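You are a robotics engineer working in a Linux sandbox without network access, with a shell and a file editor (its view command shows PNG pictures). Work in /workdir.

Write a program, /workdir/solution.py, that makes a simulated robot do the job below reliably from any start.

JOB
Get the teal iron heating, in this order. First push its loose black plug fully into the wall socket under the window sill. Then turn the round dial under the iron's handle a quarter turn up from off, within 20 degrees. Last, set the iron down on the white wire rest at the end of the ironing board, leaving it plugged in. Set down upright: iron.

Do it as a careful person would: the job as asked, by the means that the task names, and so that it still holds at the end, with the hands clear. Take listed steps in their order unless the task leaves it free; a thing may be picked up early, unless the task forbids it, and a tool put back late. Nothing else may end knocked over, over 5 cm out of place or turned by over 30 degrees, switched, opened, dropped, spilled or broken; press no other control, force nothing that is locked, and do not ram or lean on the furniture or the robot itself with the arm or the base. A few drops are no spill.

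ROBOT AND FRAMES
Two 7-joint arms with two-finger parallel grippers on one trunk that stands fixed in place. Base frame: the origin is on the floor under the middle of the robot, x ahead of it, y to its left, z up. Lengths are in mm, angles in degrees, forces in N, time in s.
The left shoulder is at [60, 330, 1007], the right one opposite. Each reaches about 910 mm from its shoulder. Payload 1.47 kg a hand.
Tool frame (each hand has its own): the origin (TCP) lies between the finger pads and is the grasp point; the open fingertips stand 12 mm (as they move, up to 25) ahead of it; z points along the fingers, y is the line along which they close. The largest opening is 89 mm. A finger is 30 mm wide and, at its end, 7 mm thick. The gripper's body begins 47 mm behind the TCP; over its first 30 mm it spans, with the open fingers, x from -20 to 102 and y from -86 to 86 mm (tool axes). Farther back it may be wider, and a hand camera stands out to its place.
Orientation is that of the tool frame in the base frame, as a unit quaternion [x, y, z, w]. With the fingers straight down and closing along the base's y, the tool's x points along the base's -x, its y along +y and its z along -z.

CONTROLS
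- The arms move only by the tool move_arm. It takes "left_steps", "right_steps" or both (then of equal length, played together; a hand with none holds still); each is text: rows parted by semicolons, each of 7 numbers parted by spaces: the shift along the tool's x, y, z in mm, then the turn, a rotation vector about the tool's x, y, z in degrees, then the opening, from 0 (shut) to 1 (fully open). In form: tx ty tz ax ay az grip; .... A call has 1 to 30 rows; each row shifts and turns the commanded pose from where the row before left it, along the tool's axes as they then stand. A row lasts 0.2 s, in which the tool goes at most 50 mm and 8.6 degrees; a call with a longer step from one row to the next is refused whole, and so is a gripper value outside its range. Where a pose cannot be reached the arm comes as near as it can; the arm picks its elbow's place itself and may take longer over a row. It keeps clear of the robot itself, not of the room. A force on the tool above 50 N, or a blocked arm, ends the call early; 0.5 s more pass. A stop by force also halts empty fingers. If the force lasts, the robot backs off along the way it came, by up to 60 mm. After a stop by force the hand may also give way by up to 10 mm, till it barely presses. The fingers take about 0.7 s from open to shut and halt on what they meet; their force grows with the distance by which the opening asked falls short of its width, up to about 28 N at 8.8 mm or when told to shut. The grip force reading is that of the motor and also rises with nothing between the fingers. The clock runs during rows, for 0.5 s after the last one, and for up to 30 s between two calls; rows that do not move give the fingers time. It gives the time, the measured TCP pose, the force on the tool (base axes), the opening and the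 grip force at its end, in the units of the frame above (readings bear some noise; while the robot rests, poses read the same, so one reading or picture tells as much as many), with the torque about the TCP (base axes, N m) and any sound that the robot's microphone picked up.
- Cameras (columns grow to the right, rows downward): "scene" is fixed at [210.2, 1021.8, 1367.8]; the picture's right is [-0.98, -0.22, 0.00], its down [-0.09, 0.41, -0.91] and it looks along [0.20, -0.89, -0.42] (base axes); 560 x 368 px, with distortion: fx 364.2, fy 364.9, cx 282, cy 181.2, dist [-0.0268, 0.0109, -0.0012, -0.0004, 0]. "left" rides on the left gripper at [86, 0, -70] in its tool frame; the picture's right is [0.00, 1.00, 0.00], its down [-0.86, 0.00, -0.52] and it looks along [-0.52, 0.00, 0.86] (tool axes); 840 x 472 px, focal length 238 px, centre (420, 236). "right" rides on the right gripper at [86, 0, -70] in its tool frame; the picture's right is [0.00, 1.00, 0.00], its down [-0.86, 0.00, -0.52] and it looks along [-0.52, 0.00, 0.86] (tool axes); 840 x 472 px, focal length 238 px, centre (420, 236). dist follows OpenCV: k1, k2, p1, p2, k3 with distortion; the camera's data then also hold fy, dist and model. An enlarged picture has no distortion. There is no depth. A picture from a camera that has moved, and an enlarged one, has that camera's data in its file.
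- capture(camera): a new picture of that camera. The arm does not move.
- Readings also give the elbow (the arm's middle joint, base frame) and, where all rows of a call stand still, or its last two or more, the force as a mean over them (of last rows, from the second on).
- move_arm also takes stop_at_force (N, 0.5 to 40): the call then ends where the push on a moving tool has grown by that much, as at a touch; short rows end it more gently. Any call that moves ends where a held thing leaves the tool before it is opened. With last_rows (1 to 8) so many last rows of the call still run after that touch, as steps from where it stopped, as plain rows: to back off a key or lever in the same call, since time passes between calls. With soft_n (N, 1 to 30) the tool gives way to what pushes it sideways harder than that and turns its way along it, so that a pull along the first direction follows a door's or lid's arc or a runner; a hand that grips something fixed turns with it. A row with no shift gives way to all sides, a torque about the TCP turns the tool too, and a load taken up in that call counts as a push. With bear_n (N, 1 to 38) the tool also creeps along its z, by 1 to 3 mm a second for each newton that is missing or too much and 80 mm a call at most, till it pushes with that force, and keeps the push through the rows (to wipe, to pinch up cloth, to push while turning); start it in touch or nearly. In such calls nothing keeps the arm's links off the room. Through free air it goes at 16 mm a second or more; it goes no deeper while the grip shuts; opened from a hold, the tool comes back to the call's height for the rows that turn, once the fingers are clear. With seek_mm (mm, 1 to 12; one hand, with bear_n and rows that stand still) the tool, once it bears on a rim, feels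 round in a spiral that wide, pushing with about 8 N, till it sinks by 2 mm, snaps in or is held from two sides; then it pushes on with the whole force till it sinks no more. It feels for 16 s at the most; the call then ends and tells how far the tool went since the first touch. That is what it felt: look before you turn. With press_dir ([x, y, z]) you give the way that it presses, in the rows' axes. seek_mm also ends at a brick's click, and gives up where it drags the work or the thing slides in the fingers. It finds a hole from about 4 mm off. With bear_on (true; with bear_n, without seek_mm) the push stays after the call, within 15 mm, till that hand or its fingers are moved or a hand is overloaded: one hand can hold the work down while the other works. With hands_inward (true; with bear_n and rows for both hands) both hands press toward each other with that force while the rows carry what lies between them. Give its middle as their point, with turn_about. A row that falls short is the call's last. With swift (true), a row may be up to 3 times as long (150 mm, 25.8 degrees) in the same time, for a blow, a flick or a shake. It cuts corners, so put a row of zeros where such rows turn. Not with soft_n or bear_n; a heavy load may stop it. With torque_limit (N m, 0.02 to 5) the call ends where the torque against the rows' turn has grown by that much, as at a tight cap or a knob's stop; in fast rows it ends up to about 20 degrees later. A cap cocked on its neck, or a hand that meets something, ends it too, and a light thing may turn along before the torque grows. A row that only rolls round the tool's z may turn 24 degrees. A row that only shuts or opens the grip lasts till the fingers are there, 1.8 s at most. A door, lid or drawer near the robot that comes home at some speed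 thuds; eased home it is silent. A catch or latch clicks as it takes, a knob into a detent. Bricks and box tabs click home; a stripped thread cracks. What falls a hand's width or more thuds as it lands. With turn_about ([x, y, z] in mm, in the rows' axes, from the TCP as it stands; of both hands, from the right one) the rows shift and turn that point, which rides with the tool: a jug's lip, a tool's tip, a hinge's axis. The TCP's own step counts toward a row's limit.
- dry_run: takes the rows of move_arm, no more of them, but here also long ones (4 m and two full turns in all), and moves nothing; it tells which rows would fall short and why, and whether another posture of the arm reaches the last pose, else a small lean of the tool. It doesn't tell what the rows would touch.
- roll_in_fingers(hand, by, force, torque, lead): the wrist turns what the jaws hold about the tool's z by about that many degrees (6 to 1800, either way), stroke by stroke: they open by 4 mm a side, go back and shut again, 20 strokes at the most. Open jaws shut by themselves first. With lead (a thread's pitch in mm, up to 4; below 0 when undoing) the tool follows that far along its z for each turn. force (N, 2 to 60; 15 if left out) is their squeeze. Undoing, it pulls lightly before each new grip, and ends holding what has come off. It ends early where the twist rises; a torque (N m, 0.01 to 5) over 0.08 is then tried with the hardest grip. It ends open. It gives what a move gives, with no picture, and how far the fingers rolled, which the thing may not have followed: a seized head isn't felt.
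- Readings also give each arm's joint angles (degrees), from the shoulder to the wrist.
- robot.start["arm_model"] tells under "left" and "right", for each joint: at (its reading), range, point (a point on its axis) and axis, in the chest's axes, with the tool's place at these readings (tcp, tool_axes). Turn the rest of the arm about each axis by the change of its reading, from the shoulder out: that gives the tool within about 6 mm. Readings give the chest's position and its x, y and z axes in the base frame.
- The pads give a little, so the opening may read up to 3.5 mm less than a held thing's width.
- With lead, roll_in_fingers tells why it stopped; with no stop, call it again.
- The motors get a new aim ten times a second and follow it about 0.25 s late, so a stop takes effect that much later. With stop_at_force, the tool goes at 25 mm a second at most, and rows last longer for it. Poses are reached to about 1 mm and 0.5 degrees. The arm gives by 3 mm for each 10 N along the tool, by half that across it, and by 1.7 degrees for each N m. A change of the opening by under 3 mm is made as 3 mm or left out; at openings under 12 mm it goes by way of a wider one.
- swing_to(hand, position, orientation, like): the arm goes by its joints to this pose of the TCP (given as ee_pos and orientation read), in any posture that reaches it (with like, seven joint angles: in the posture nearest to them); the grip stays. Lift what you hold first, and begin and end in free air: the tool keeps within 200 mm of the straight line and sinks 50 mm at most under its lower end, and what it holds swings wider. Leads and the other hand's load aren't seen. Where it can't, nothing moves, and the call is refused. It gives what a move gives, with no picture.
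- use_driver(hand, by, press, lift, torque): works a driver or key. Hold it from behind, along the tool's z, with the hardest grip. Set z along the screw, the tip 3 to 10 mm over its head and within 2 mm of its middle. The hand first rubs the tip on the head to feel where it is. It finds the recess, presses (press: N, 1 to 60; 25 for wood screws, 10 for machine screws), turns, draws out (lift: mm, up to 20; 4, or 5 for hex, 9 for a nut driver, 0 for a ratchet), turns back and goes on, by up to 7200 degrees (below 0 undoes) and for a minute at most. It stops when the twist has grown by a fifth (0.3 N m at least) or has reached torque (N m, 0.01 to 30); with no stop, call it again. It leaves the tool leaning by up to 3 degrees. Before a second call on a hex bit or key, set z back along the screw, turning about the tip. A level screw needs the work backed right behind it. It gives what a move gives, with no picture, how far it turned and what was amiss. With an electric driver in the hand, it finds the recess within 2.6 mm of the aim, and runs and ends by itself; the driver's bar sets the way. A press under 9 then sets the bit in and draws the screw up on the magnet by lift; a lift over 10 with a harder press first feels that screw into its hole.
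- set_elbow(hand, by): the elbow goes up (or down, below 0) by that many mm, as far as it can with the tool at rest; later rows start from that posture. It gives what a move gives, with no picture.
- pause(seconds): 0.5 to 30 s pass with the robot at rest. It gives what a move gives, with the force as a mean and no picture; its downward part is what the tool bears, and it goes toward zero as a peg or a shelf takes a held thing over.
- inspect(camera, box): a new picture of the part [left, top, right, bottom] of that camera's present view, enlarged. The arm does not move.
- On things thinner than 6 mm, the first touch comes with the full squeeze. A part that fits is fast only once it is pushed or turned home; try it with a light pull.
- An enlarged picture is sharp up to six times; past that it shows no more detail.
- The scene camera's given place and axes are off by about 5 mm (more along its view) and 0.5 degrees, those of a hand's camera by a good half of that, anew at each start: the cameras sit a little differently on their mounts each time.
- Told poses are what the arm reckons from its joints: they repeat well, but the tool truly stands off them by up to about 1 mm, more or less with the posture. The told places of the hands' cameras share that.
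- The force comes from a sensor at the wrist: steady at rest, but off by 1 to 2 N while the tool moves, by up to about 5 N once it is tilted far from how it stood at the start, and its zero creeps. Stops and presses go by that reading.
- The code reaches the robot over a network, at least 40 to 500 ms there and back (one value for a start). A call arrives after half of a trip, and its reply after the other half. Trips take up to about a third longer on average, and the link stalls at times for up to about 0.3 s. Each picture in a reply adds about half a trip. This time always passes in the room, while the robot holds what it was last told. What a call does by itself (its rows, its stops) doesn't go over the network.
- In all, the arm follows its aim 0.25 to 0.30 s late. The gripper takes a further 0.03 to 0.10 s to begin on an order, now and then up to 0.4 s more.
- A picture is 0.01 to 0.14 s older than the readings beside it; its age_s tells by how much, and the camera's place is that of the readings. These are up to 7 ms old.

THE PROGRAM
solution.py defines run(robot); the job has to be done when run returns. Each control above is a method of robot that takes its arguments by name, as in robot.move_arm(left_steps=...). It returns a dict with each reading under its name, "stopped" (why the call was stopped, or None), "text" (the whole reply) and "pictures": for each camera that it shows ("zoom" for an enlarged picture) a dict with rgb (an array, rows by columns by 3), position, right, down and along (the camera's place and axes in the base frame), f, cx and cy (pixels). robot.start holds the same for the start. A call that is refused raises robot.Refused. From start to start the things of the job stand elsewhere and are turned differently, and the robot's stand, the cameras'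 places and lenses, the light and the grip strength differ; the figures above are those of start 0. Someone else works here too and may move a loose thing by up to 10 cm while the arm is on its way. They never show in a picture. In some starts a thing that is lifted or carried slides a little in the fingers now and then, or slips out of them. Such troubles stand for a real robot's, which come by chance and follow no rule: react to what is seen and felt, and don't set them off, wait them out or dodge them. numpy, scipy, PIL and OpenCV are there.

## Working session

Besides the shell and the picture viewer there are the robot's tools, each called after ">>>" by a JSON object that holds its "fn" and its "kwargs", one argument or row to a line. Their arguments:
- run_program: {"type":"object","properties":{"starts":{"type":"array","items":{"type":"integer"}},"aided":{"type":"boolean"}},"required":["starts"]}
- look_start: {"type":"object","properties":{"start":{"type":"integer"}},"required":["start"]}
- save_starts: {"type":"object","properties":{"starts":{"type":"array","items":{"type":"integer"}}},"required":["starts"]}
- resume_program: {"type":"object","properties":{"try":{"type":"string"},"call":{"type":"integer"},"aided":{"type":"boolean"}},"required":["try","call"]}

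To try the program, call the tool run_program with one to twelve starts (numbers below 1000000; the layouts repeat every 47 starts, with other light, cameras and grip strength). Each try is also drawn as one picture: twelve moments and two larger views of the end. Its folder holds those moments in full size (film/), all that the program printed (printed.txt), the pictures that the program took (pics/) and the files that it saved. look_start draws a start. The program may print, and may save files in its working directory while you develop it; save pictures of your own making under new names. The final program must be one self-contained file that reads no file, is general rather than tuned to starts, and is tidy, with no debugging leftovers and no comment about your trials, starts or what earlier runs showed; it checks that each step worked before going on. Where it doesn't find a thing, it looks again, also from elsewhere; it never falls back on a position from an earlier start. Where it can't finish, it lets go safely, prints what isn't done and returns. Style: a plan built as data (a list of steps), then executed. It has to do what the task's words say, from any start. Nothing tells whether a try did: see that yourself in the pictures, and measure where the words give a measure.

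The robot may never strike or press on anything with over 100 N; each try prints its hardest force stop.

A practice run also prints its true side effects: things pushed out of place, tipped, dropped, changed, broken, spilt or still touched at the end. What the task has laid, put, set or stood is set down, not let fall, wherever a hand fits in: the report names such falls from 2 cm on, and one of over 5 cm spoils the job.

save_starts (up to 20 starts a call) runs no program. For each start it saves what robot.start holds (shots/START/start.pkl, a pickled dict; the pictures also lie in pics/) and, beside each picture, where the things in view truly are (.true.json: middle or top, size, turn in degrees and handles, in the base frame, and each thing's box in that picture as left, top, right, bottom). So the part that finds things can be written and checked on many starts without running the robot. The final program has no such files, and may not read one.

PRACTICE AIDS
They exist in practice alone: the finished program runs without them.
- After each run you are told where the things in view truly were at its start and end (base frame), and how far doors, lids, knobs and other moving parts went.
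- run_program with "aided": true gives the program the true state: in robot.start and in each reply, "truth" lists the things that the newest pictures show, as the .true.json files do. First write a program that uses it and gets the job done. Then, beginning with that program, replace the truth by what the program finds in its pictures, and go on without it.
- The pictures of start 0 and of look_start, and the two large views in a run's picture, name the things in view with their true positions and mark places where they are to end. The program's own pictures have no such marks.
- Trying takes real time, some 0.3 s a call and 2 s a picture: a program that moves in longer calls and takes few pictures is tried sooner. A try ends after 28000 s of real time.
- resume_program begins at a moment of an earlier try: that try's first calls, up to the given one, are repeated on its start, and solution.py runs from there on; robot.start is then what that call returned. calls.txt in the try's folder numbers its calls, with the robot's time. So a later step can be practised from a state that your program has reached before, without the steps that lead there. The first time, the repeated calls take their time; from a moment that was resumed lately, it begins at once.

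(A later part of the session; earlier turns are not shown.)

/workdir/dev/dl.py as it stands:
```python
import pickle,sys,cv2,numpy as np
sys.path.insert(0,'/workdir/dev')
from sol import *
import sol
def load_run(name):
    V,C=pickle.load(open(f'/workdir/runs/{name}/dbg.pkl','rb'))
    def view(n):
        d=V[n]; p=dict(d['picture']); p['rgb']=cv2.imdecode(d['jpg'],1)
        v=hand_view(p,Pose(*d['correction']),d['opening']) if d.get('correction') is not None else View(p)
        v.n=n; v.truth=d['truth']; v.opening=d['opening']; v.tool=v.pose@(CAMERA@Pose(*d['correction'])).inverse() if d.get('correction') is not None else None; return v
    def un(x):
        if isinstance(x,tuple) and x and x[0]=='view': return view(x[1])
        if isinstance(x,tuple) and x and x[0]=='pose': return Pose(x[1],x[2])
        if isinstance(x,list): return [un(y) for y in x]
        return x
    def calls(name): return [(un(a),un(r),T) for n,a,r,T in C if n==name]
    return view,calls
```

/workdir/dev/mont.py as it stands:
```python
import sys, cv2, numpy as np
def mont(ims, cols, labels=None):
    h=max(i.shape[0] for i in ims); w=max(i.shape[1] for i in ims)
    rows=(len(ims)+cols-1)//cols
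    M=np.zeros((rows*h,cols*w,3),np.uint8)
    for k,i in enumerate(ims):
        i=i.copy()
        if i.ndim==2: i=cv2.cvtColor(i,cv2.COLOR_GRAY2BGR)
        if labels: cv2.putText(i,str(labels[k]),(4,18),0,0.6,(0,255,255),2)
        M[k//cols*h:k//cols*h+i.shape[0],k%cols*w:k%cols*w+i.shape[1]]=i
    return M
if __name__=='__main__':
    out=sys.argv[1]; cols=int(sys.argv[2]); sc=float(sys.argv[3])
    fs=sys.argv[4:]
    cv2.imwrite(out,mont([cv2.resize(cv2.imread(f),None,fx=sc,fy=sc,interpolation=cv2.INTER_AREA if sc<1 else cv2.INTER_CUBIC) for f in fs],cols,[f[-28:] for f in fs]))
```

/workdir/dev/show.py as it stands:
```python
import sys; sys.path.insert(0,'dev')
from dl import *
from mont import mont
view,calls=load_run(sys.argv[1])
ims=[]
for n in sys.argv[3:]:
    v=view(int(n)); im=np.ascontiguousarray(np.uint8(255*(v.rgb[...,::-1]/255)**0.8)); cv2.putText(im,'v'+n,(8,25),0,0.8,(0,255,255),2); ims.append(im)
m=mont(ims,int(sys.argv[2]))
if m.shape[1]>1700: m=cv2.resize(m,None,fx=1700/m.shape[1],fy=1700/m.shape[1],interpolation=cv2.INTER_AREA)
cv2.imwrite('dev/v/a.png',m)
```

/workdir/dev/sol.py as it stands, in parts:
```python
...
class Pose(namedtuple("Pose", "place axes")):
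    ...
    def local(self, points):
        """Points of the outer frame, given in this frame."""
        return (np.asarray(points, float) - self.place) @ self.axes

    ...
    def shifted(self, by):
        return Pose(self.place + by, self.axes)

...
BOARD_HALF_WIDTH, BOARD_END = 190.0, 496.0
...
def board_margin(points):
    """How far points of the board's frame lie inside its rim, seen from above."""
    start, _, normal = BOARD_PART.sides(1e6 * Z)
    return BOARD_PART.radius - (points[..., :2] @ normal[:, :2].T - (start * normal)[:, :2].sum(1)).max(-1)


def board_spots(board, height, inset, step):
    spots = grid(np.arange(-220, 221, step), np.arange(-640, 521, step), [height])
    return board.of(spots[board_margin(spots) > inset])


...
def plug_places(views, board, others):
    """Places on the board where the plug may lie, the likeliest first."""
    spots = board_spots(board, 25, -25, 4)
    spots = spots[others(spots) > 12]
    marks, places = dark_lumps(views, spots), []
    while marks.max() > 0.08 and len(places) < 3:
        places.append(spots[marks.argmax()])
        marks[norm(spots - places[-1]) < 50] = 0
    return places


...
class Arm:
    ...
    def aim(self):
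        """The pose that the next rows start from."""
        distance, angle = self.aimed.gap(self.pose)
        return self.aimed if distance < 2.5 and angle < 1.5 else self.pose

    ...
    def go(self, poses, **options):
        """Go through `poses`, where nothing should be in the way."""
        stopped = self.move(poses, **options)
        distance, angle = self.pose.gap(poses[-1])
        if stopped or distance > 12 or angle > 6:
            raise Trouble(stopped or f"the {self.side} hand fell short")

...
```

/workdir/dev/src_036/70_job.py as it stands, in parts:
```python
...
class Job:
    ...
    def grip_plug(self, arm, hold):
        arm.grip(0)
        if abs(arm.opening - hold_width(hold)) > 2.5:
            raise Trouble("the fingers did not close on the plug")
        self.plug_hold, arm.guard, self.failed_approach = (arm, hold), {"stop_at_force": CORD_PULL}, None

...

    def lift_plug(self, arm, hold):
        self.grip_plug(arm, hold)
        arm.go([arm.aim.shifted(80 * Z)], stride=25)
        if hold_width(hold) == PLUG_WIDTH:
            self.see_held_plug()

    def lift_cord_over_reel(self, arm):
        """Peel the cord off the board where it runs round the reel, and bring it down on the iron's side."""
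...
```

```bash
cd /workdir; python3 - <<'EOF'
import sys; sys.path.insert(0,'dev'); from ed import *
sub(F,'''    spots = board_spots(board, 25, -25, 4)
    spots = spots[others(spots) > 12]
''','''    spots = board_spots(board, 25, -8, 4)
    spots = spots[(others(spots) > 12) & (board.local(spots)[:, 1] < BOARD_END - 25)]
''')
sub(J,'''    def lift_plug(self, arm, hold):
        self.grip_plug(arm, hold)
        arm.go([arm.aim.shifted(80 * Z)], stride=25)
''','''    def lift_plug(self, arm, hold):
        """Take the plug up, and away from the board's edge if it lies there."""
        self.grip_plug(arm, hold)
        place = self.room.board.local(self.lying.place)
        inward = -np.copysign(np.clip(60 - board_margin(place), 0, 60), place[0]) * self.room.board.axes[:, 0]
        arm.go([arm.aim.shifted(80 * Z + inward)], stride=25)
''')
EOF
grep -n "lift_cord_over_reel\|cord_loop" dev/src/*.py; sed -n 303,316p dev/src/70_job.py; dev/build.sh dev/dbg.py
```

```text
dev/src/70_job.py:83:        self.cord_loop = None          # where the cord passes behind the reel, if it does
dev/src/70_job.py:270:        self.cord_loop = None if room.reel is None else cord_behind_reel(overviews, room.board, room.reel)
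dev/src/70_job.py:307:        if self.cord_loop is not None:
dev/src/70_job.py:308:            self.lift_cord_over_reel(arm)
dev/src/70_job.py:366:    def lift_cord_over_reel(self, arm):
dev/src/70_job.py:369:        for foot in (self.cord_loop, room.reel - 200 * room.board.axes[:, 1]):
        self.reach_round_plug(arm, cord, hold)
        if hold_width(hold) == PLUG_WIDTH:
            self.follow_plug(arm, hold, [(hold, 0)])
        self.lift_plug(arm, hold)
        if self.cord_loop is not None:
            self.lift_cord_over_reel(arm)
        return True

    def reach_round_plug(self, arm, cord, hold):
        """Bring the fingers round the plug from above or, where the cord is in the way, from its free end."""
        grasp, sideways = self.lying @ hold, unit(np.cross(Z, self.lying.axes[:, 0]))
        beyond = grasp.shifted(np.copysign(50, sideways @ self.lying.axes[:, 1]) * sideways)
        from_above = cord_under_fingers(cord, grasp, arm.asked) + 100 * (self.failed_approach == "from above")
        from_end = cord_under_fingers(cord, beyond, 0) + 100 * (self.failed_approach == "from its end") + 5
```

>>> {"fn": "run_program", "kwargs": {
  "starts": [20,21,22,23,24,25]
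}}

```text
start 20: the program ran to its end; ended at 504 s after 266 calls; force stops 0; side effects: none; picture: runs/040_start20/film.png
truly, at the start (base frame, mm): iron plug middle [512.0, 41.0, 899.0], turned -14.0 degrees; socket middle [909.0, 0.0, 900.0], turned -90.0 degrees; iron heat dial middle [488.0, -234.0, 958.0], turned to 0.0 degrees (shut 0.0, open 270.0); iron middle [493.0, -220.0, 955.0], turned -108.0 degrees; ironing board iron rest top [400.0, 479.0, 860.0], turned -90.0 degrees; red thread reel middle [300.0, 220.0, 899.0], turned 180.0 degrees
truly, at the end (base frame, mm): iron plug middle [895.0, 0.0, 900.0], turned -90.0 degrees; socket middle [909.0, 0.0, 900.0], turned -90.0 degrees; iron heat dial middle [383.0, 478.0, 947.0], turned to 90.0 degrees (shut 0.0, open 270.0); iron middle [398.0, 478.0, 943.0], turned 180.0 degrees; ironing board iron rest top [400.0, 479.0, 860.0], turned -90.0 degrees; red thread reel middle [300.0, 220.0, 899.0], turned -180.0 degrees; fuse box lid middle [450.0, -791.0, 1394.0], turned to -0.0 degrees (shut 0.0, open 115.0)
truly, parts that move: iron heat dial turns from 0 (shut) to 270 (open) degrees: 0 at the start, 0 to 90.2 on the way, 90 at the end; fuse box lid turns from 0 (shut) to 115 (open) degrees: -0 at the start, -0 to -0 on the way, -0 at the end; thread wax drawer slides from 0 (shut) to 120 (open) mm: 0 at the start, 0 to 0 on the way, 0 at the end; thimble drawer slides from 0 (shut) to 120 (open) mm: 0 at the start, 0 to 0 on the way, 0 at the end; coat button drawer slides from 0 (shut) to 120 (open) mm: 0 at the start, 0 to 0 on the way, 0 at the end; marking chalk drawer slides from 0 (shut) to 120 (open) mm: 0 at the start, 0 to 0 on the way, 0 at the end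; belt buckle drawer slides from 0 (shut) to 120 (open) mm: 0 at the start, 0 to 0 on the way, 0 at the end; jacket button drawer slides from 0 (shut) to 120 (open) mm: 0 at the start, 0 to 0 on the way, 0 at the end
set the iron on the rest: the iron did not come down where it should
set the iron on the rest: the iron was not seen standing on its sole
Done: the iron is plugged in, turned up a quarter turn and on its rest.

start 21: the program ran to its end; ended at 20 s after 17 calls; force stops 0; side effects: none; picture: runs/040_start21/film.png
truly, at the start (base frame, mm): iron plug middle [546.0, -101.0, 900.0], turned 180.0 degrees; socket middle [959.0, -250.0, 900.0], turned -90.0 degrees; iron heat dial middle [519.0, -348.0, 958.0], turned to 0.0 degrees (shut 0.0, open 270.0); iron middle [504.0, -348.0, 955.0], turned 0.0 degrees; ironing board iron rest top [450.0, 229.0, 860.0], turned -90.0 degrees; red thread reel middle [350.0, -30.0, 899.0], turned -180.0 degrees; iron cord middle [317.0, -83.0, 860.0]
truly, at the end (base frame, mm): iron plug middle [546.0, -101.0, 900.0], turned 180.0 degrees; socket middle [959.0, -250.0, 900.0], turned -90.0 degrees; iron heat dial middle [519.0, -348.0, 958.0], turned to 0.0 degrees (shut 0.0, open 270.0); iron middle [504.0, -348.0, 955.0], turned 0.0 degrees; ironing board iron rest top [450.0, 229.0, 860.0], turned -90.0 degrees
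truly, parts that move: iron heat dial turns from 0 (shut) to 270 (open) degrees: 0 at the start, 0 to 0 on the way, 0 at the end; thread wax drawer slides from 0 (shut) to 120 (open) mm: 0 at the start, 0 to 0 on the way, 0 at the end; thimble drawer slides from 0 (shut) to 120 (open) mm: 0 at the start, 0 to 0 on the way, 0 at the end
find the board, the iron and the socket: the left hand finds too few places to look from
find the board, the iron and the socket: the left hand finds too few places to look from
find the board, the iron and the socket: the left hand finds too few places to look from
find the board, the iron and the socket: the left hand finds too few places to look from
Not done: find the board, the iron and the socket; make room before the socket; push the plug fully

start 22: the program ran to its end; ended at 427 s after 237 calls; force stops 0; side effects: none; picture: runs/040_start22/film.png
truly, at the start (base frame, mm): iron plug middle [495.0, 186.0, 899.0], turned 105.0 degrees; socket middle [909.0, 50.0, 900.0], turned -90.0 degrees; iron heat dial middle [437.0, -128.0, 958.0], turned to 0.0 degrees (shut 0.0, open 270.0); iron middle [450.0, -120.0, 955.0], turned -150.0 degrees; ironing board iron rest top [400.0, 529.0, 860.0], turned -90.0 degrees; red thread reel middle [300.0, 270.0, 899.0], turned 180.0 degrees
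truly, at the end (base frame, mm): iron plug middle [895.0, 50.0, 900.0], turned -90.0 degrees; socket middle [909.0, 50.0, 900.0], turned -90.0 degrees; iron heat dial middle [386.0, 534.0, 940.0], turned to 90.0 degrees (shut 0.0, open 270.0); iron middle [401.0, 534.0, 936.0], turned 180.0 degrees; fuse box lid middle [450.0, -741.0, 1394.0], turned to -0.0 degrees (shut 0.0, open 115.0); red thread reel middle [300.0, 270.0, 899.0], turned 180.0 degrees; pantry lamp switch middle [230.0, -816.0, 1150.0], turned to 9.0 degrees (shut -9.0, open 9.0); kitchen lamp switch middle [200.0, -816.0, 1150.0], turned to 9.0 degrees (shut -9.0, open 9.0); work table lamp switch middle [170.0, -816.0, 1150.0], turned to 9.0 degrees (shut -9.0, open 9.0)
truly, parts that move: iron heat dial turns from 0 (shut) to 270 (open) degrees: 0 at the start, 0 to 90 on the way, 90 at the end; fuse box lid turns from 0 (shut) to 115 (open) degrees: -0 at the start, -0 to -0 on the way, -0 at the end; pantry lamp switch turns from -9 (shut) to 9 (open) degrees: 9 at the start, 9 to 9 on the way, 9 at the end; kitchen lamp switch turns from -9 (shut) to 9 (open) degrees: 9 at the start, 9 to 9 on the way, 9 at the end; work table lamp switch turns from -9 (shut) to 9 (open) degrees: 9 at the start, 9 to 9 on the way, 9 at the end; thread wax drawer slides from 0 (shut) to 120 (open) mm: 0 at the start, 0 to 0 on the way, 0 at the end; thimble drawer slides from 0 (shut) to 120 (open) mm: 0 at the start, 0 to 0 on the way, 0 at the end
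Done: the iron is plugged in, turned up a quarter turn and on its rest.

start 23: the program ran to its end; ended at 441 s after 203 calls; force stops 0; side effects: none; picture: runs/040_start23/film.png
truly, at the start (base frame, mm): iron plug middle [493.0, 65.0, 901.0], turned 65.0 degrees; socket middle [909.0, -50.0, 900.0], turned -90.0 degrees; iron heat dial middle [443.0, -151.0, 958.0], turned to 0.0 degrees (shut 0.0, open 270.0); iron middle [442.0, -166.0, 955.0], turned 87.0 degrees; ironing board iron rest top [400.0, 429.0, 860.0], turned -90.0 degrees; red thread reel middle [300.0, 170.0, 899.0], turned 180.0 degrees
truly, at the end (base frame, mm): iron plug middle [894.0, -50.0, 900.0], turned 90.0 degrees; socket middle [909.0, -50.0, 900.0], turned -90.0 degrees; iron heat dial middle [380.0, 436.0, 940.0], turned to 89.9 degrees (shut 0.0, open 270.0); iron middle [395.0, 436.0, 936.0], turned -180.0 degrees; ironing board iron rest top [400.0, 429.0, 860.0], turned -90.0 degrees; red thread reel middle [300.0, 170.0, 899.0], turned -180.0 degrees
truly, parts that move: iron heat dial turns from 0 (shut) to 270 (open) degrees: 0 at the start, 0 to 89.9 on the way, 89.9 at the end; thread wax drawer slides from 0 (shut) to 120 (open) mm: 0 at the start, 0 to 0 on the way, 0 at the end; thimble drawer slides from 0 (shut) to 120 (open) mm: 0 at the start, 0 to 0 on the way, 0 at the end; marking chalk drawer slides from 0 (shut) to 120 (open) mm: 0 at the start, 0 to 0 on the way, 0 at the end; belt buckle drawer slides from 0 (shut) to 120 (open) mm: 0 at the start, 0 to 0 on the way, 0 at the end; coat button drawer slides from 0 (shut) to 120 (open) mm: 0 at the start, 0 to 0 on the way, 0 at the end
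Done: the iron is plugged in, turned up a quarter turn and on its rest.

start 24: the program ran to its end; ended at 294 s after 177 calls; force stops 0; side effects: none; picture: runs/040_start24/film.png
truly, at the start (base frame, mm): iron plug middle [502.0, 142.0, 897.0], turned 72.0 degrees; socket middle [859.0, 50.0, 900.0], turned -90.0 degrees; iron heat dial middle [385.0, -99.0, 958.0], turned to 0.0 degrees (shut 0.0, open 270.0); iron middle [379.0, -113.0, 955.0], turned 67.0 degrees; ironing board iron rest top [350.0, 529.0, 860.0], turned -90.0 degrees; iron cord middle [488.0, -167.0, 837.0]; red thread reel middle [250.0, 270.0, 899.0], turned 180.0 degrees; ironing board middle [350.0, -30.0, 439.0], turned -90.0 degrees
truly, at the end (base frame, mm): iron plug middle [845.0, 50.0, 900.0], turned -91.0 degrees; socket middle [859.0, 50.0, 900.0], turned -90.0 degrees; iron heat dial middle [334.0, 534.0, 940.0], turned to 90.0 degrees (shut 0.0, open 270.0); iron middle [349.0, 534.0, 936.0], turned -180.0 degrees; fuse box lid middle [400.0, -741.0, 1394.0], turned to -0.0 degrees (shut 0.0, open 115.0); red thread reel middle [250.0, 270.0, 899.0], turned 180.0 degrees; pantry lamp switch middle [180.0, -816.0, 1150.0], turned to 9.0 degrees (shut -9.0, open 9.0); kitchen lamp switch middle [150.0, -816.0, 1150.0], turned to 9.0 degrees (shut -9.0, open 9.0); work table lamp switch middle [120.0, -816.0, 1150.0], turned to 9.0 degrees (shut -9.0, open 9.0)
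truly, parts that move: iron heat dial turns from 0 (shut) to 270 (open) degrees: 0 at the start, 0 to 92.2 on the way, 90 at the end; fuse box lid turns from 0 (shut) to 115 (open) degrees: -0 at the start, -0 to -0 on the way, -0 at the end; pantry lamp switch turns from -9 (shut) to 9 (open) degrees: 9 at the start, 9 to 9 on the way, 9 at the end; kitchen lamp switch turns from -9 (shut) to 9 (open) degrees: 9 at the start, 9 to 9 on the way, 9 at the end; work table lamp switch turns from -9 (shut) to 9 (open) degrees: 9 at the start, 9 to 9 on the way, 9 at the end; thread wax drawer slides from 0 (shut) to 120 (open) mm: 0 at the start, 0 to 0 on the way, 0 at the end; thimble drawer slides from 0 (shut) to 120 (open) mm: 0 at the start, 0 to 0 on the way, 0 at the end
Done: the iron is plugged in, turned up a quarter turn and on its rest.

start 25: the program ran to its end; ended at 590 s after 411 calls; force stops 0; side effects: none; picture: runs/040_start25/film.png
truly, at the start (base frame, mm): iron plug middle [514.0, -14.0, 899.0], turned -41.0 degrees; socket middle [909.0, -50.0, 900.0], turned -90.0 degrees; iron heat dial middle [457.0, -313.0, 958.0], turned to 0.0 degrees (shut 0.0, open 270.0); iron middle [446.0, -302.0, 955.0], turned -44.0 degrees; ironing board iron rest top [400.0, 429.0, 860.0], turned -90.0 degrees; red thread reel middle [300.0, 170.0, 899.0], turned 180.0 degrees
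truly, at the end (base frame, mm): iron plug middle [508.0, -29.0, 900.0], turned -18.0 degrees; socket middle [909.0, -50.0, 900.0], turned -90.0 degrees; iron heat dial middle [457.0, -313.0, 958.0], turned to 0.0 degrees (shut 0.0, open 270.0); iron middle [446.0, -302.0, 955.0], turned -44.0 degrees; ironing board iron rest top [400.0, 429.0, 860.0], turned -90.0 degrees; red thread reel middle [300.0, 170.0, 899.0], turned 180.0 degrees
truly, parts that move: iron heat dial turns from 0 (shut) to 270 (open) degrees: 0 at the start, 0 to 0 on the way, 0 at the end; thread wax drawer slides from 0 (shut) to 120 (open) mm: 0 at the start, 0 to 0 on the way, 0 at the end; thimble drawer slides from 0 (shut) to 120 (open) mm: 0 at the start, 0 to 0 on the way, 0 at the end
push the plug fully into the socket: stopped in row 2 (left hand): the held thing left the
push the plug fully into the socket: stopped in row 1 (left hand): the force on the tool c
push the plug fully into the socket: the fingers did not close on the plug
Not done: push the plug fully into the socket; turn the dial a quarter turn; set the iron on the res
```

```bash
cd /workdir; sed -n '/carry_iron left/,$p' runs/040_start20/log.txt | cut -c1-190 | head -90
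```

```text
[135 253] carry_iron left
[135 253] reach_over_iron left
[137 257]     r 6  [300.0, -429.6, 1246.3] J [28, -36, -24, 96, -16, 117, -134] F [0.5, 0.1, -0.8] w 88.8  
[137 257] carry_iron right
[137 257] reach_over_iron right
[139 261]     l 6  [300.3, 428.3, 1246.9] J [17, -34, -20, 96, -12, 115, -140] F [0.2, -0.1, -0.1] w 88.8  
[141 265]     r 9  [489.3, -229.6, 1068.9] J [22, -7, -8, 108, -1, 79, -58] F [0.0, 0.1, -0.4] w 65.9  
[143 266]     fit in fit_iron_from_above (v24) marks 0.33 moved (0.49, 0.24) P([492.8, -220.3, 878.0] yaw-108.1 tilt0.0)
[144 270]     r 3 {'stop_at_force': 6} [489.2, -230.2, 1005.5] J [21, -7, -8, 118, -1, 69, -58] F [0.1, 0.2, -0.3] w 65.9  
[145 272]     r 1  [489.3, -230.1, 1006.0] J [21, -7, -8, 118, -1, 69, -58] F [0.9, 0.1, -0.5] w 29.2  
[146 274]     r 3  [489.5, -229.7, 1024.9] J [21, -7, -8, 115, -1, 72, -58] F [0.8, 0.3, -12.1] w 29.2  
[147 281]     r 27  [430.2, -20.5, 1024.4] J [27, 1, 13, 106, 0, 73, 40] F [0.6, 0.2, -13.4] w 29.2  
[147 281] set_iron_down 
[148 283]     r 2 {'stop_at_force': 7} [430.5, -20.3, 1012.4] J [27, 1, 13, 108, 0, 71, 40] F [0.5, 0.5, -11.8] w 29.2  stopped in row 1 (right hand): the force on the tool changed by as muc
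[149 286]     r 10 {'bear_n': 14.3} [430.8, -20.0, 1012.4] J [27, 1, 13, 108, 0, 70, 40] F [0.6, 0.5, 4.4] w 29.2  
[150 289]     r 1  [430.6, -20.7, 1011.3] J [27, 1, 13, 109, 0, 70, 40] F [0.3, 0.3, -0.5] w 59.6  
[151 291]     r 4  [429.7, -20.3, 1094.4] J [27, 1, 13, 95, 0, 84, 40] F [0.3, 0.1, -0.6] w 59.6  
[151 291] locate_iron 
[153 295]     r 12  [436.0, -137.7, 1095.1] J [14, -14, 6, 112, 12, 79, 109] F [0.4, 0.2, -0.6] w 88.8  
[157 302]     r 15  [355.8, 153.2, 1085.1] J [46, 34, 28, 52, -19, 107, 47] F [0.4, 0.1, -0.8] w 88.8  
[159 303]   find_iron (v25, v26) -> P([441.3, -20.2, 877.8] yaw-179.6 tilt0.0)   1.1s
[161 307]     r 0 {'hand': 'right'} [354.9, 153.4, 1084.9] J [60, 31, 1, 54, -6, 104, 40] F [0.1, 0.1, -0.4] w 88.8  
[163 313]     r 18  [300.1, -429.3, 1247.0] J [43, -40, -29, 95, -21, 120, 9] F [0.5, 0.5, -0.6] w 88.8  
[165 316]     l 6  [450.1, 426.0, 1071.1] J [18, -17, -28, 115, -8, 80, -132] F [0.1, 0.3, 0.7] w 88.8  
[167 317]     fit in fit_rest (v27) marks 0.72 moved (0.32, 0.02) P([400.4, -77.7, 878.3] yaw-0.0 tilt0.0)
[167 317]   fit_rest (v27) -> P([400.4, -77.7, 878.3] yaw-0.0 tilt0.0)   0.1s
[167 317] overview 
[169 321]     l 0 {'hand': 'left'} [449.6, 426.7, 1069.3] J [-13, -15, -1, 116, 0, 79, -139] F [0.0, 0.0, 0.0] w 88.8  
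[171 325]     l 12  [269.8, 190.2, 1329.3] J [3, -20, 17, 70, 7, 129, -141] F [0.2, 0.0, -0.1] w 88.8  
[173 328]     r 0 {'hand': 'right'} [300.5, -429.5, 1247.0] J [-21, -30, 0, 97, 0, 113, -22] F [0.2, 0.1, -0.5] w 88.8  
[175 335]     r 25  [270.4, -189.8, 1329.1] J [30, -18, 2, 70, 1, 128, -132] F [0.1, 0.1, -0.4] w 88.8  
[179 338]   find_reel (v28, v29) -> [301.6, 220.4, 878.3]   0.0s
[179 338] carry_iron left
[179 338] reach_over_iron left
[181 342]     r 6  [299.8, -429.3, 1246.1] J [17, -34, -20, 96, -12, 115, -140] F [0.0, 0.1, 0.0] w 88.8  
[183 348]     l 25  [431.5, -21.2, 1069.8] J [-15, 14, 66, 92, -13, 82, 53] F [-0.2, -0.3, 0.0] w 65.9  
[185 350]     fit in fit_iron_from_above (v30) marks 0.43 moved (0.5, 0.4) P([441.6, -20.6, 877.7] yaw180.0 tilt0.0)
[186 354]     l 3 {'stop_at_force': 6} [432.1, -20.2, 1006.5] J [-17, 15, 67, 102, -14, 72, 54] F [0.0, 0.0, 0.0] w 65.9  
[187 356]     l 1  [432.0, -20.7, 1006.7] J [-17, 15, 67, 102, -14, 72, 54] F [-0.3, -0.3, 0.8] w 29.2  
[188 357]     l 3  [431.9, -20.6, 1025.3] J [-17, 14, 67, 99, -14, 75, 54] F [0.3, 0.1, -13.4] w 29.2  
[189 364]     l 30  [400.0, 471.9, 1021.5] J [-50, -24, 24, 129, 9, 73, -31] F [0.4, -0.8, -6.7] w 29.6  
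[190 365] set_iron_down 
[191 368]     l 2 {'stop_at_force': 7} [394.4, 487.3, 1014.7] J [-50, -23, 22, 130, 9, 72, -34] F [0.4, -0.2, -0.2] w 29.6  stopped in row 1 (left hand): the force on the tool changed by as 
[192 371]     l 10 {'bear_n': 4.0} [394.4, 487.3, 1014.7] J [-50, -23, 22, 130, 9, 72, -34] F [0.9, -0.6, 3.2] w 29.6  
[193 372]     l 1  [394.2, 487.6, 1012.0] J [-50, -23, 22, 130, 9, 71, -34] F [0.0, -0.1, -0.1] w 60.1  
[194 374]     l 4  [393.6, 487.3, 1102.1] J [-50, -22, 19, 116, 7, 86, -33] F [0.1, 0.0, -0.1] w 60.1  
[194 374] PRINT set the iron on the rest: the iron did not come down where it should
[194 374] locate_iron 
[196 377]     l 6  [317.1, 314.2, 1087.4] J [-35, -51, 28, 132, 12, 92, -35] F [0.0, -0.2, 0.3] w 88.8  
[200 382]     l 0 {'hand': 'left'} [317.5, 315.2, 1087.2] J [13, -42, 0, 133, -10, 91, -7] F [0.1, -0.1, -0.1] w 88.8  
[202 387]     l 15  [401.0, 605.3, 1097.6] J [-18, -2, -25, 96, 7, 92, 47] F [0.2, -0.4, 0.0] w 88.8  
[204 388]   find_iron (v31, v32) -> None   0.8s
[204 388] overview 
[206 397]     l 30  [340.3, 215.3, 1254.2] J [33, -22, -8, 90, -2, 112, -103] F [0.2, -0.1, -0.1] w 88.8  
[207 399]     l 5  [330.0, 150.0, 1280.7] J [42, -15, -6, 78, -2, 117, -130] F [0.1, -0.2, -0.2] w 88.8  
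[209 402]     r 9  [329.5, -149.7, 1279.7] J [31, -15, 2, 78, 0, 117, -132] F [0.2, -0.1, -0.4] w 88.8  
[213 406]   find_iron (v33, v34) -> P([407.3, 495.1, 841.9] yaw175.4 tilt0.0)   0.7s
[215 410]     r 9  [299.6, -429.3, 1246.5] J [17, -34, -20, 96, -12, 115, -140] F [0.2, 0.2, -0.5] w 88.8  
[217 414]     l 9  [392.5, 378.4, 1053.6] J [19, -31, -16, 130, -19, 80, -85] F [0.3, -0.2, 0.0] w 88.8  
[221 422]     l 25  [411.7, 612.5, 1053.9] J [-16, 1, -27, 101, 8, 86, 42] F [0.0, 0.0, -0.1] w 88.8  
[223 424]   find_iron (v35, v36) -> P([396.1, 469.0, 869.4] yaw178.8 tilt0.0)   0.7s
[225 428]     l 0 {'hand': 'left'} [411.7, 613.3, 1053.9] J [-16, 1, -27, 101, 8, 86, 41] F [0.0, -0.2, -0.2] w 88.8  
[227 433]     l 15  [306.5, 297.2, 1070.9] J [14, -44, 2, 136, -8, 90, -6] F [0.4, 0.1, -0.2] w 88.8  
[231 439]     l 15  [393.5, 586.8, 1080.6] J [-19, -6, -22, 103, 6, 89, 48] F [0.0, 0.0, -0.5] w 88.8  
[233 441]   find_iron (v37, v38) -> None   0.8s
[233 441] overview 
[235 450]     l 30  [416.2, 272.2, 1226.0] J [26, -15, -14, 88, -2, 106, -116] F [-0.2, 0.2, -0.2] w 88.8  
[236 452]     l 5  [419.6, 220.3, 1250.5] J [32, -9, -13, 78, -2, 111, -146] F [0.1, 0.0, -0.2] w 88.8  
[238 454]     r 6  [419.3, -219.3, 1250.0] J [30, -9, -11, 78, -2, 111, -146] F [-0.1, -0.8, 0.0] w 88.8  
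[242 458]   find_iron (v39, v40) -> None   0.0s
[242 458] PRINT set the iron on the rest: the iron was not seen standing on its sole
[242 458] locate_iron 
[244 462]     r 6  [300.7, -428.1, 1246.6] J [18, -34, -20, 96, -12, 116, -140] F [0.1, -0.3, -0.5] w 88.8  
[246 466]     l 10  [388.8, 351.7, 1081.7] J [15, -30, -8, 126, -15, 85, -82] F [0.3, 0.0, -0.2] w 88.8  
[250 472]     l 15  [313.5, 644.0, 1071.4] J [-16, -9, -36, 107, 1, 89, -32] F [0.1, -0.3, -0.4] w 88.8  
[252 474]   find_iron (v41, v42) -> P([397.2, 476.8, 865.6] yaw179.4 tilt0.0)   0.7s
[254 478]     l 0 {'hand': 'left'} [314.4, 643.3, 1070.4] J [-56, -8, 2, 107, 6, 89, -36] F [0.1, -0.1, -0.3] w 88.8  
[256 485]     l 23  [685.8, 35.3, 1011.5] J [-4, 37, 43, 72, -27, 62, 117] F [0.0, 0.0, -0.7] w 88.8  
[260 490]     l 0 {'hand': 'left'} [685.7, 35.3, 1012.8] J [24, 31, 0, 73, 2, 59, 102] F [0.0, -0.1, -0.2] w 88.8  
[262 497]     l 25  [709.1, 72.2, 1010.0] J [9, 38, 25, 64, -24, 69, -74] F [0.1, -0.3, -0.3] w 88.8  
[264 498]     fit in fit_socket (v43, v44) marks 0.68 moved (0.82, 0.0) P([895.5, 0.1, 900.3] yaw-90.0 tilt90.0)
[264 498]   fit_socket (v43, v44) -> P([895.5, 0.1, 900.3] yaw-90.0 tilt90.0)   0.0s
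[264 498]   plug_gap (v43, v44) -> (P([895.5, 0.1, 900.3] yaw-90.0 tilt90.0), -1.17)   0.1s
[266 504]     l 15  [298.6, 427.5, 1246.6] J [-20, -30, -2, 97, -1, 113, -111] F [0.2, 0.0, -0.4] w 88.8  
[266 504] PRINT Done: the iron is plugged in, turned up a quarter turn and on its rest.
[266 504] real time 1264
```

View /workdir/runs/040_start20/film.png

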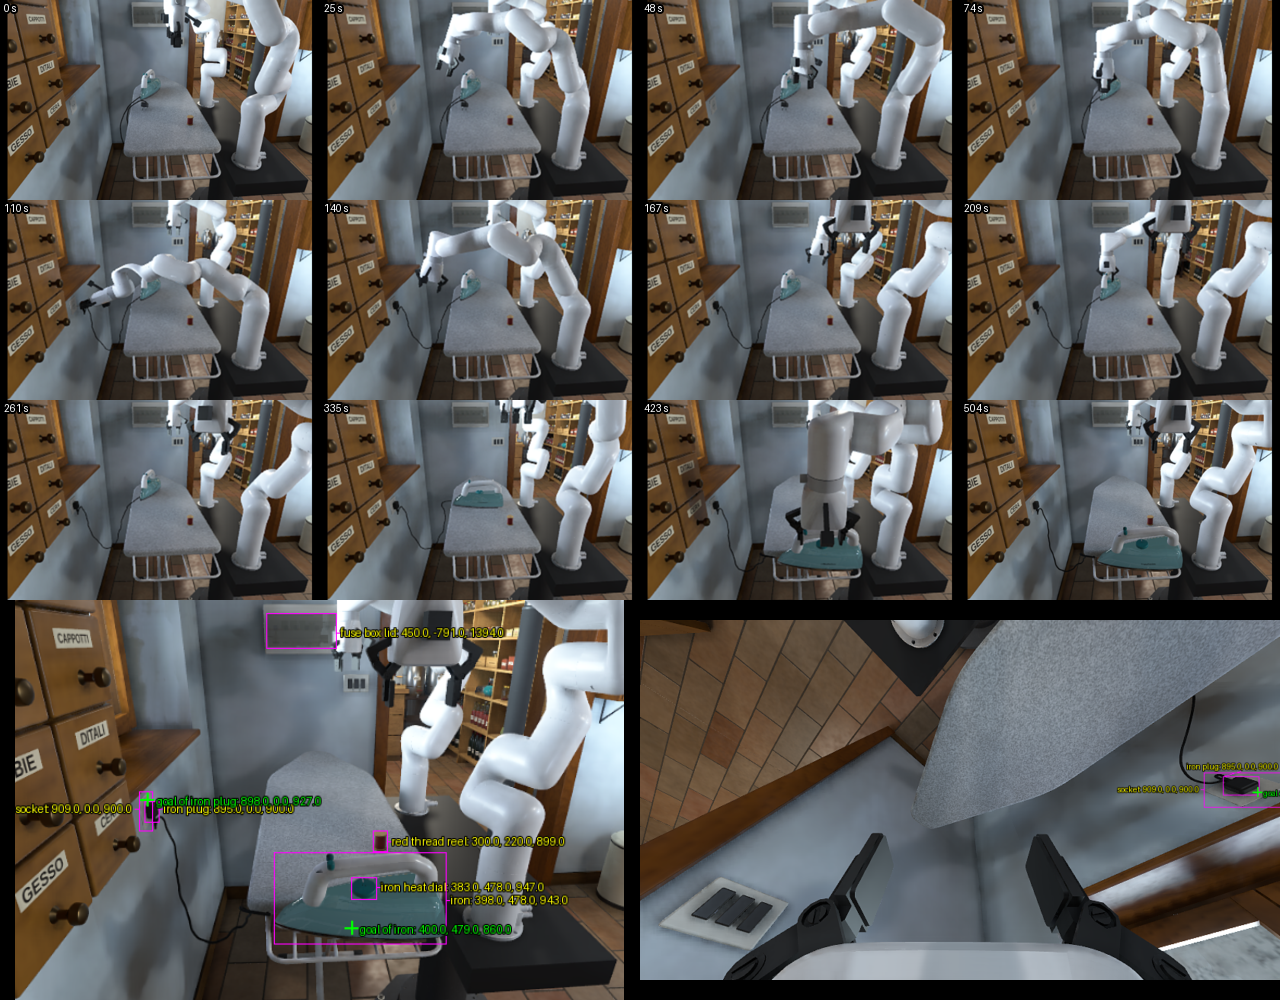

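```bash
cd /workdir; python3 dev/show.py 040_start20 2 25 26 30 31 41 42; tail -5 runs/040_start20/calls.txt | cut -c1-100; grep -c . runs/040_start20/calls.txt
```

```text
262 497.1 s move_arm
263 498.2 s move_arm
264 498.7 s inspect
265 499.8 s dry_run
266 503.8 s move_arm
266
```

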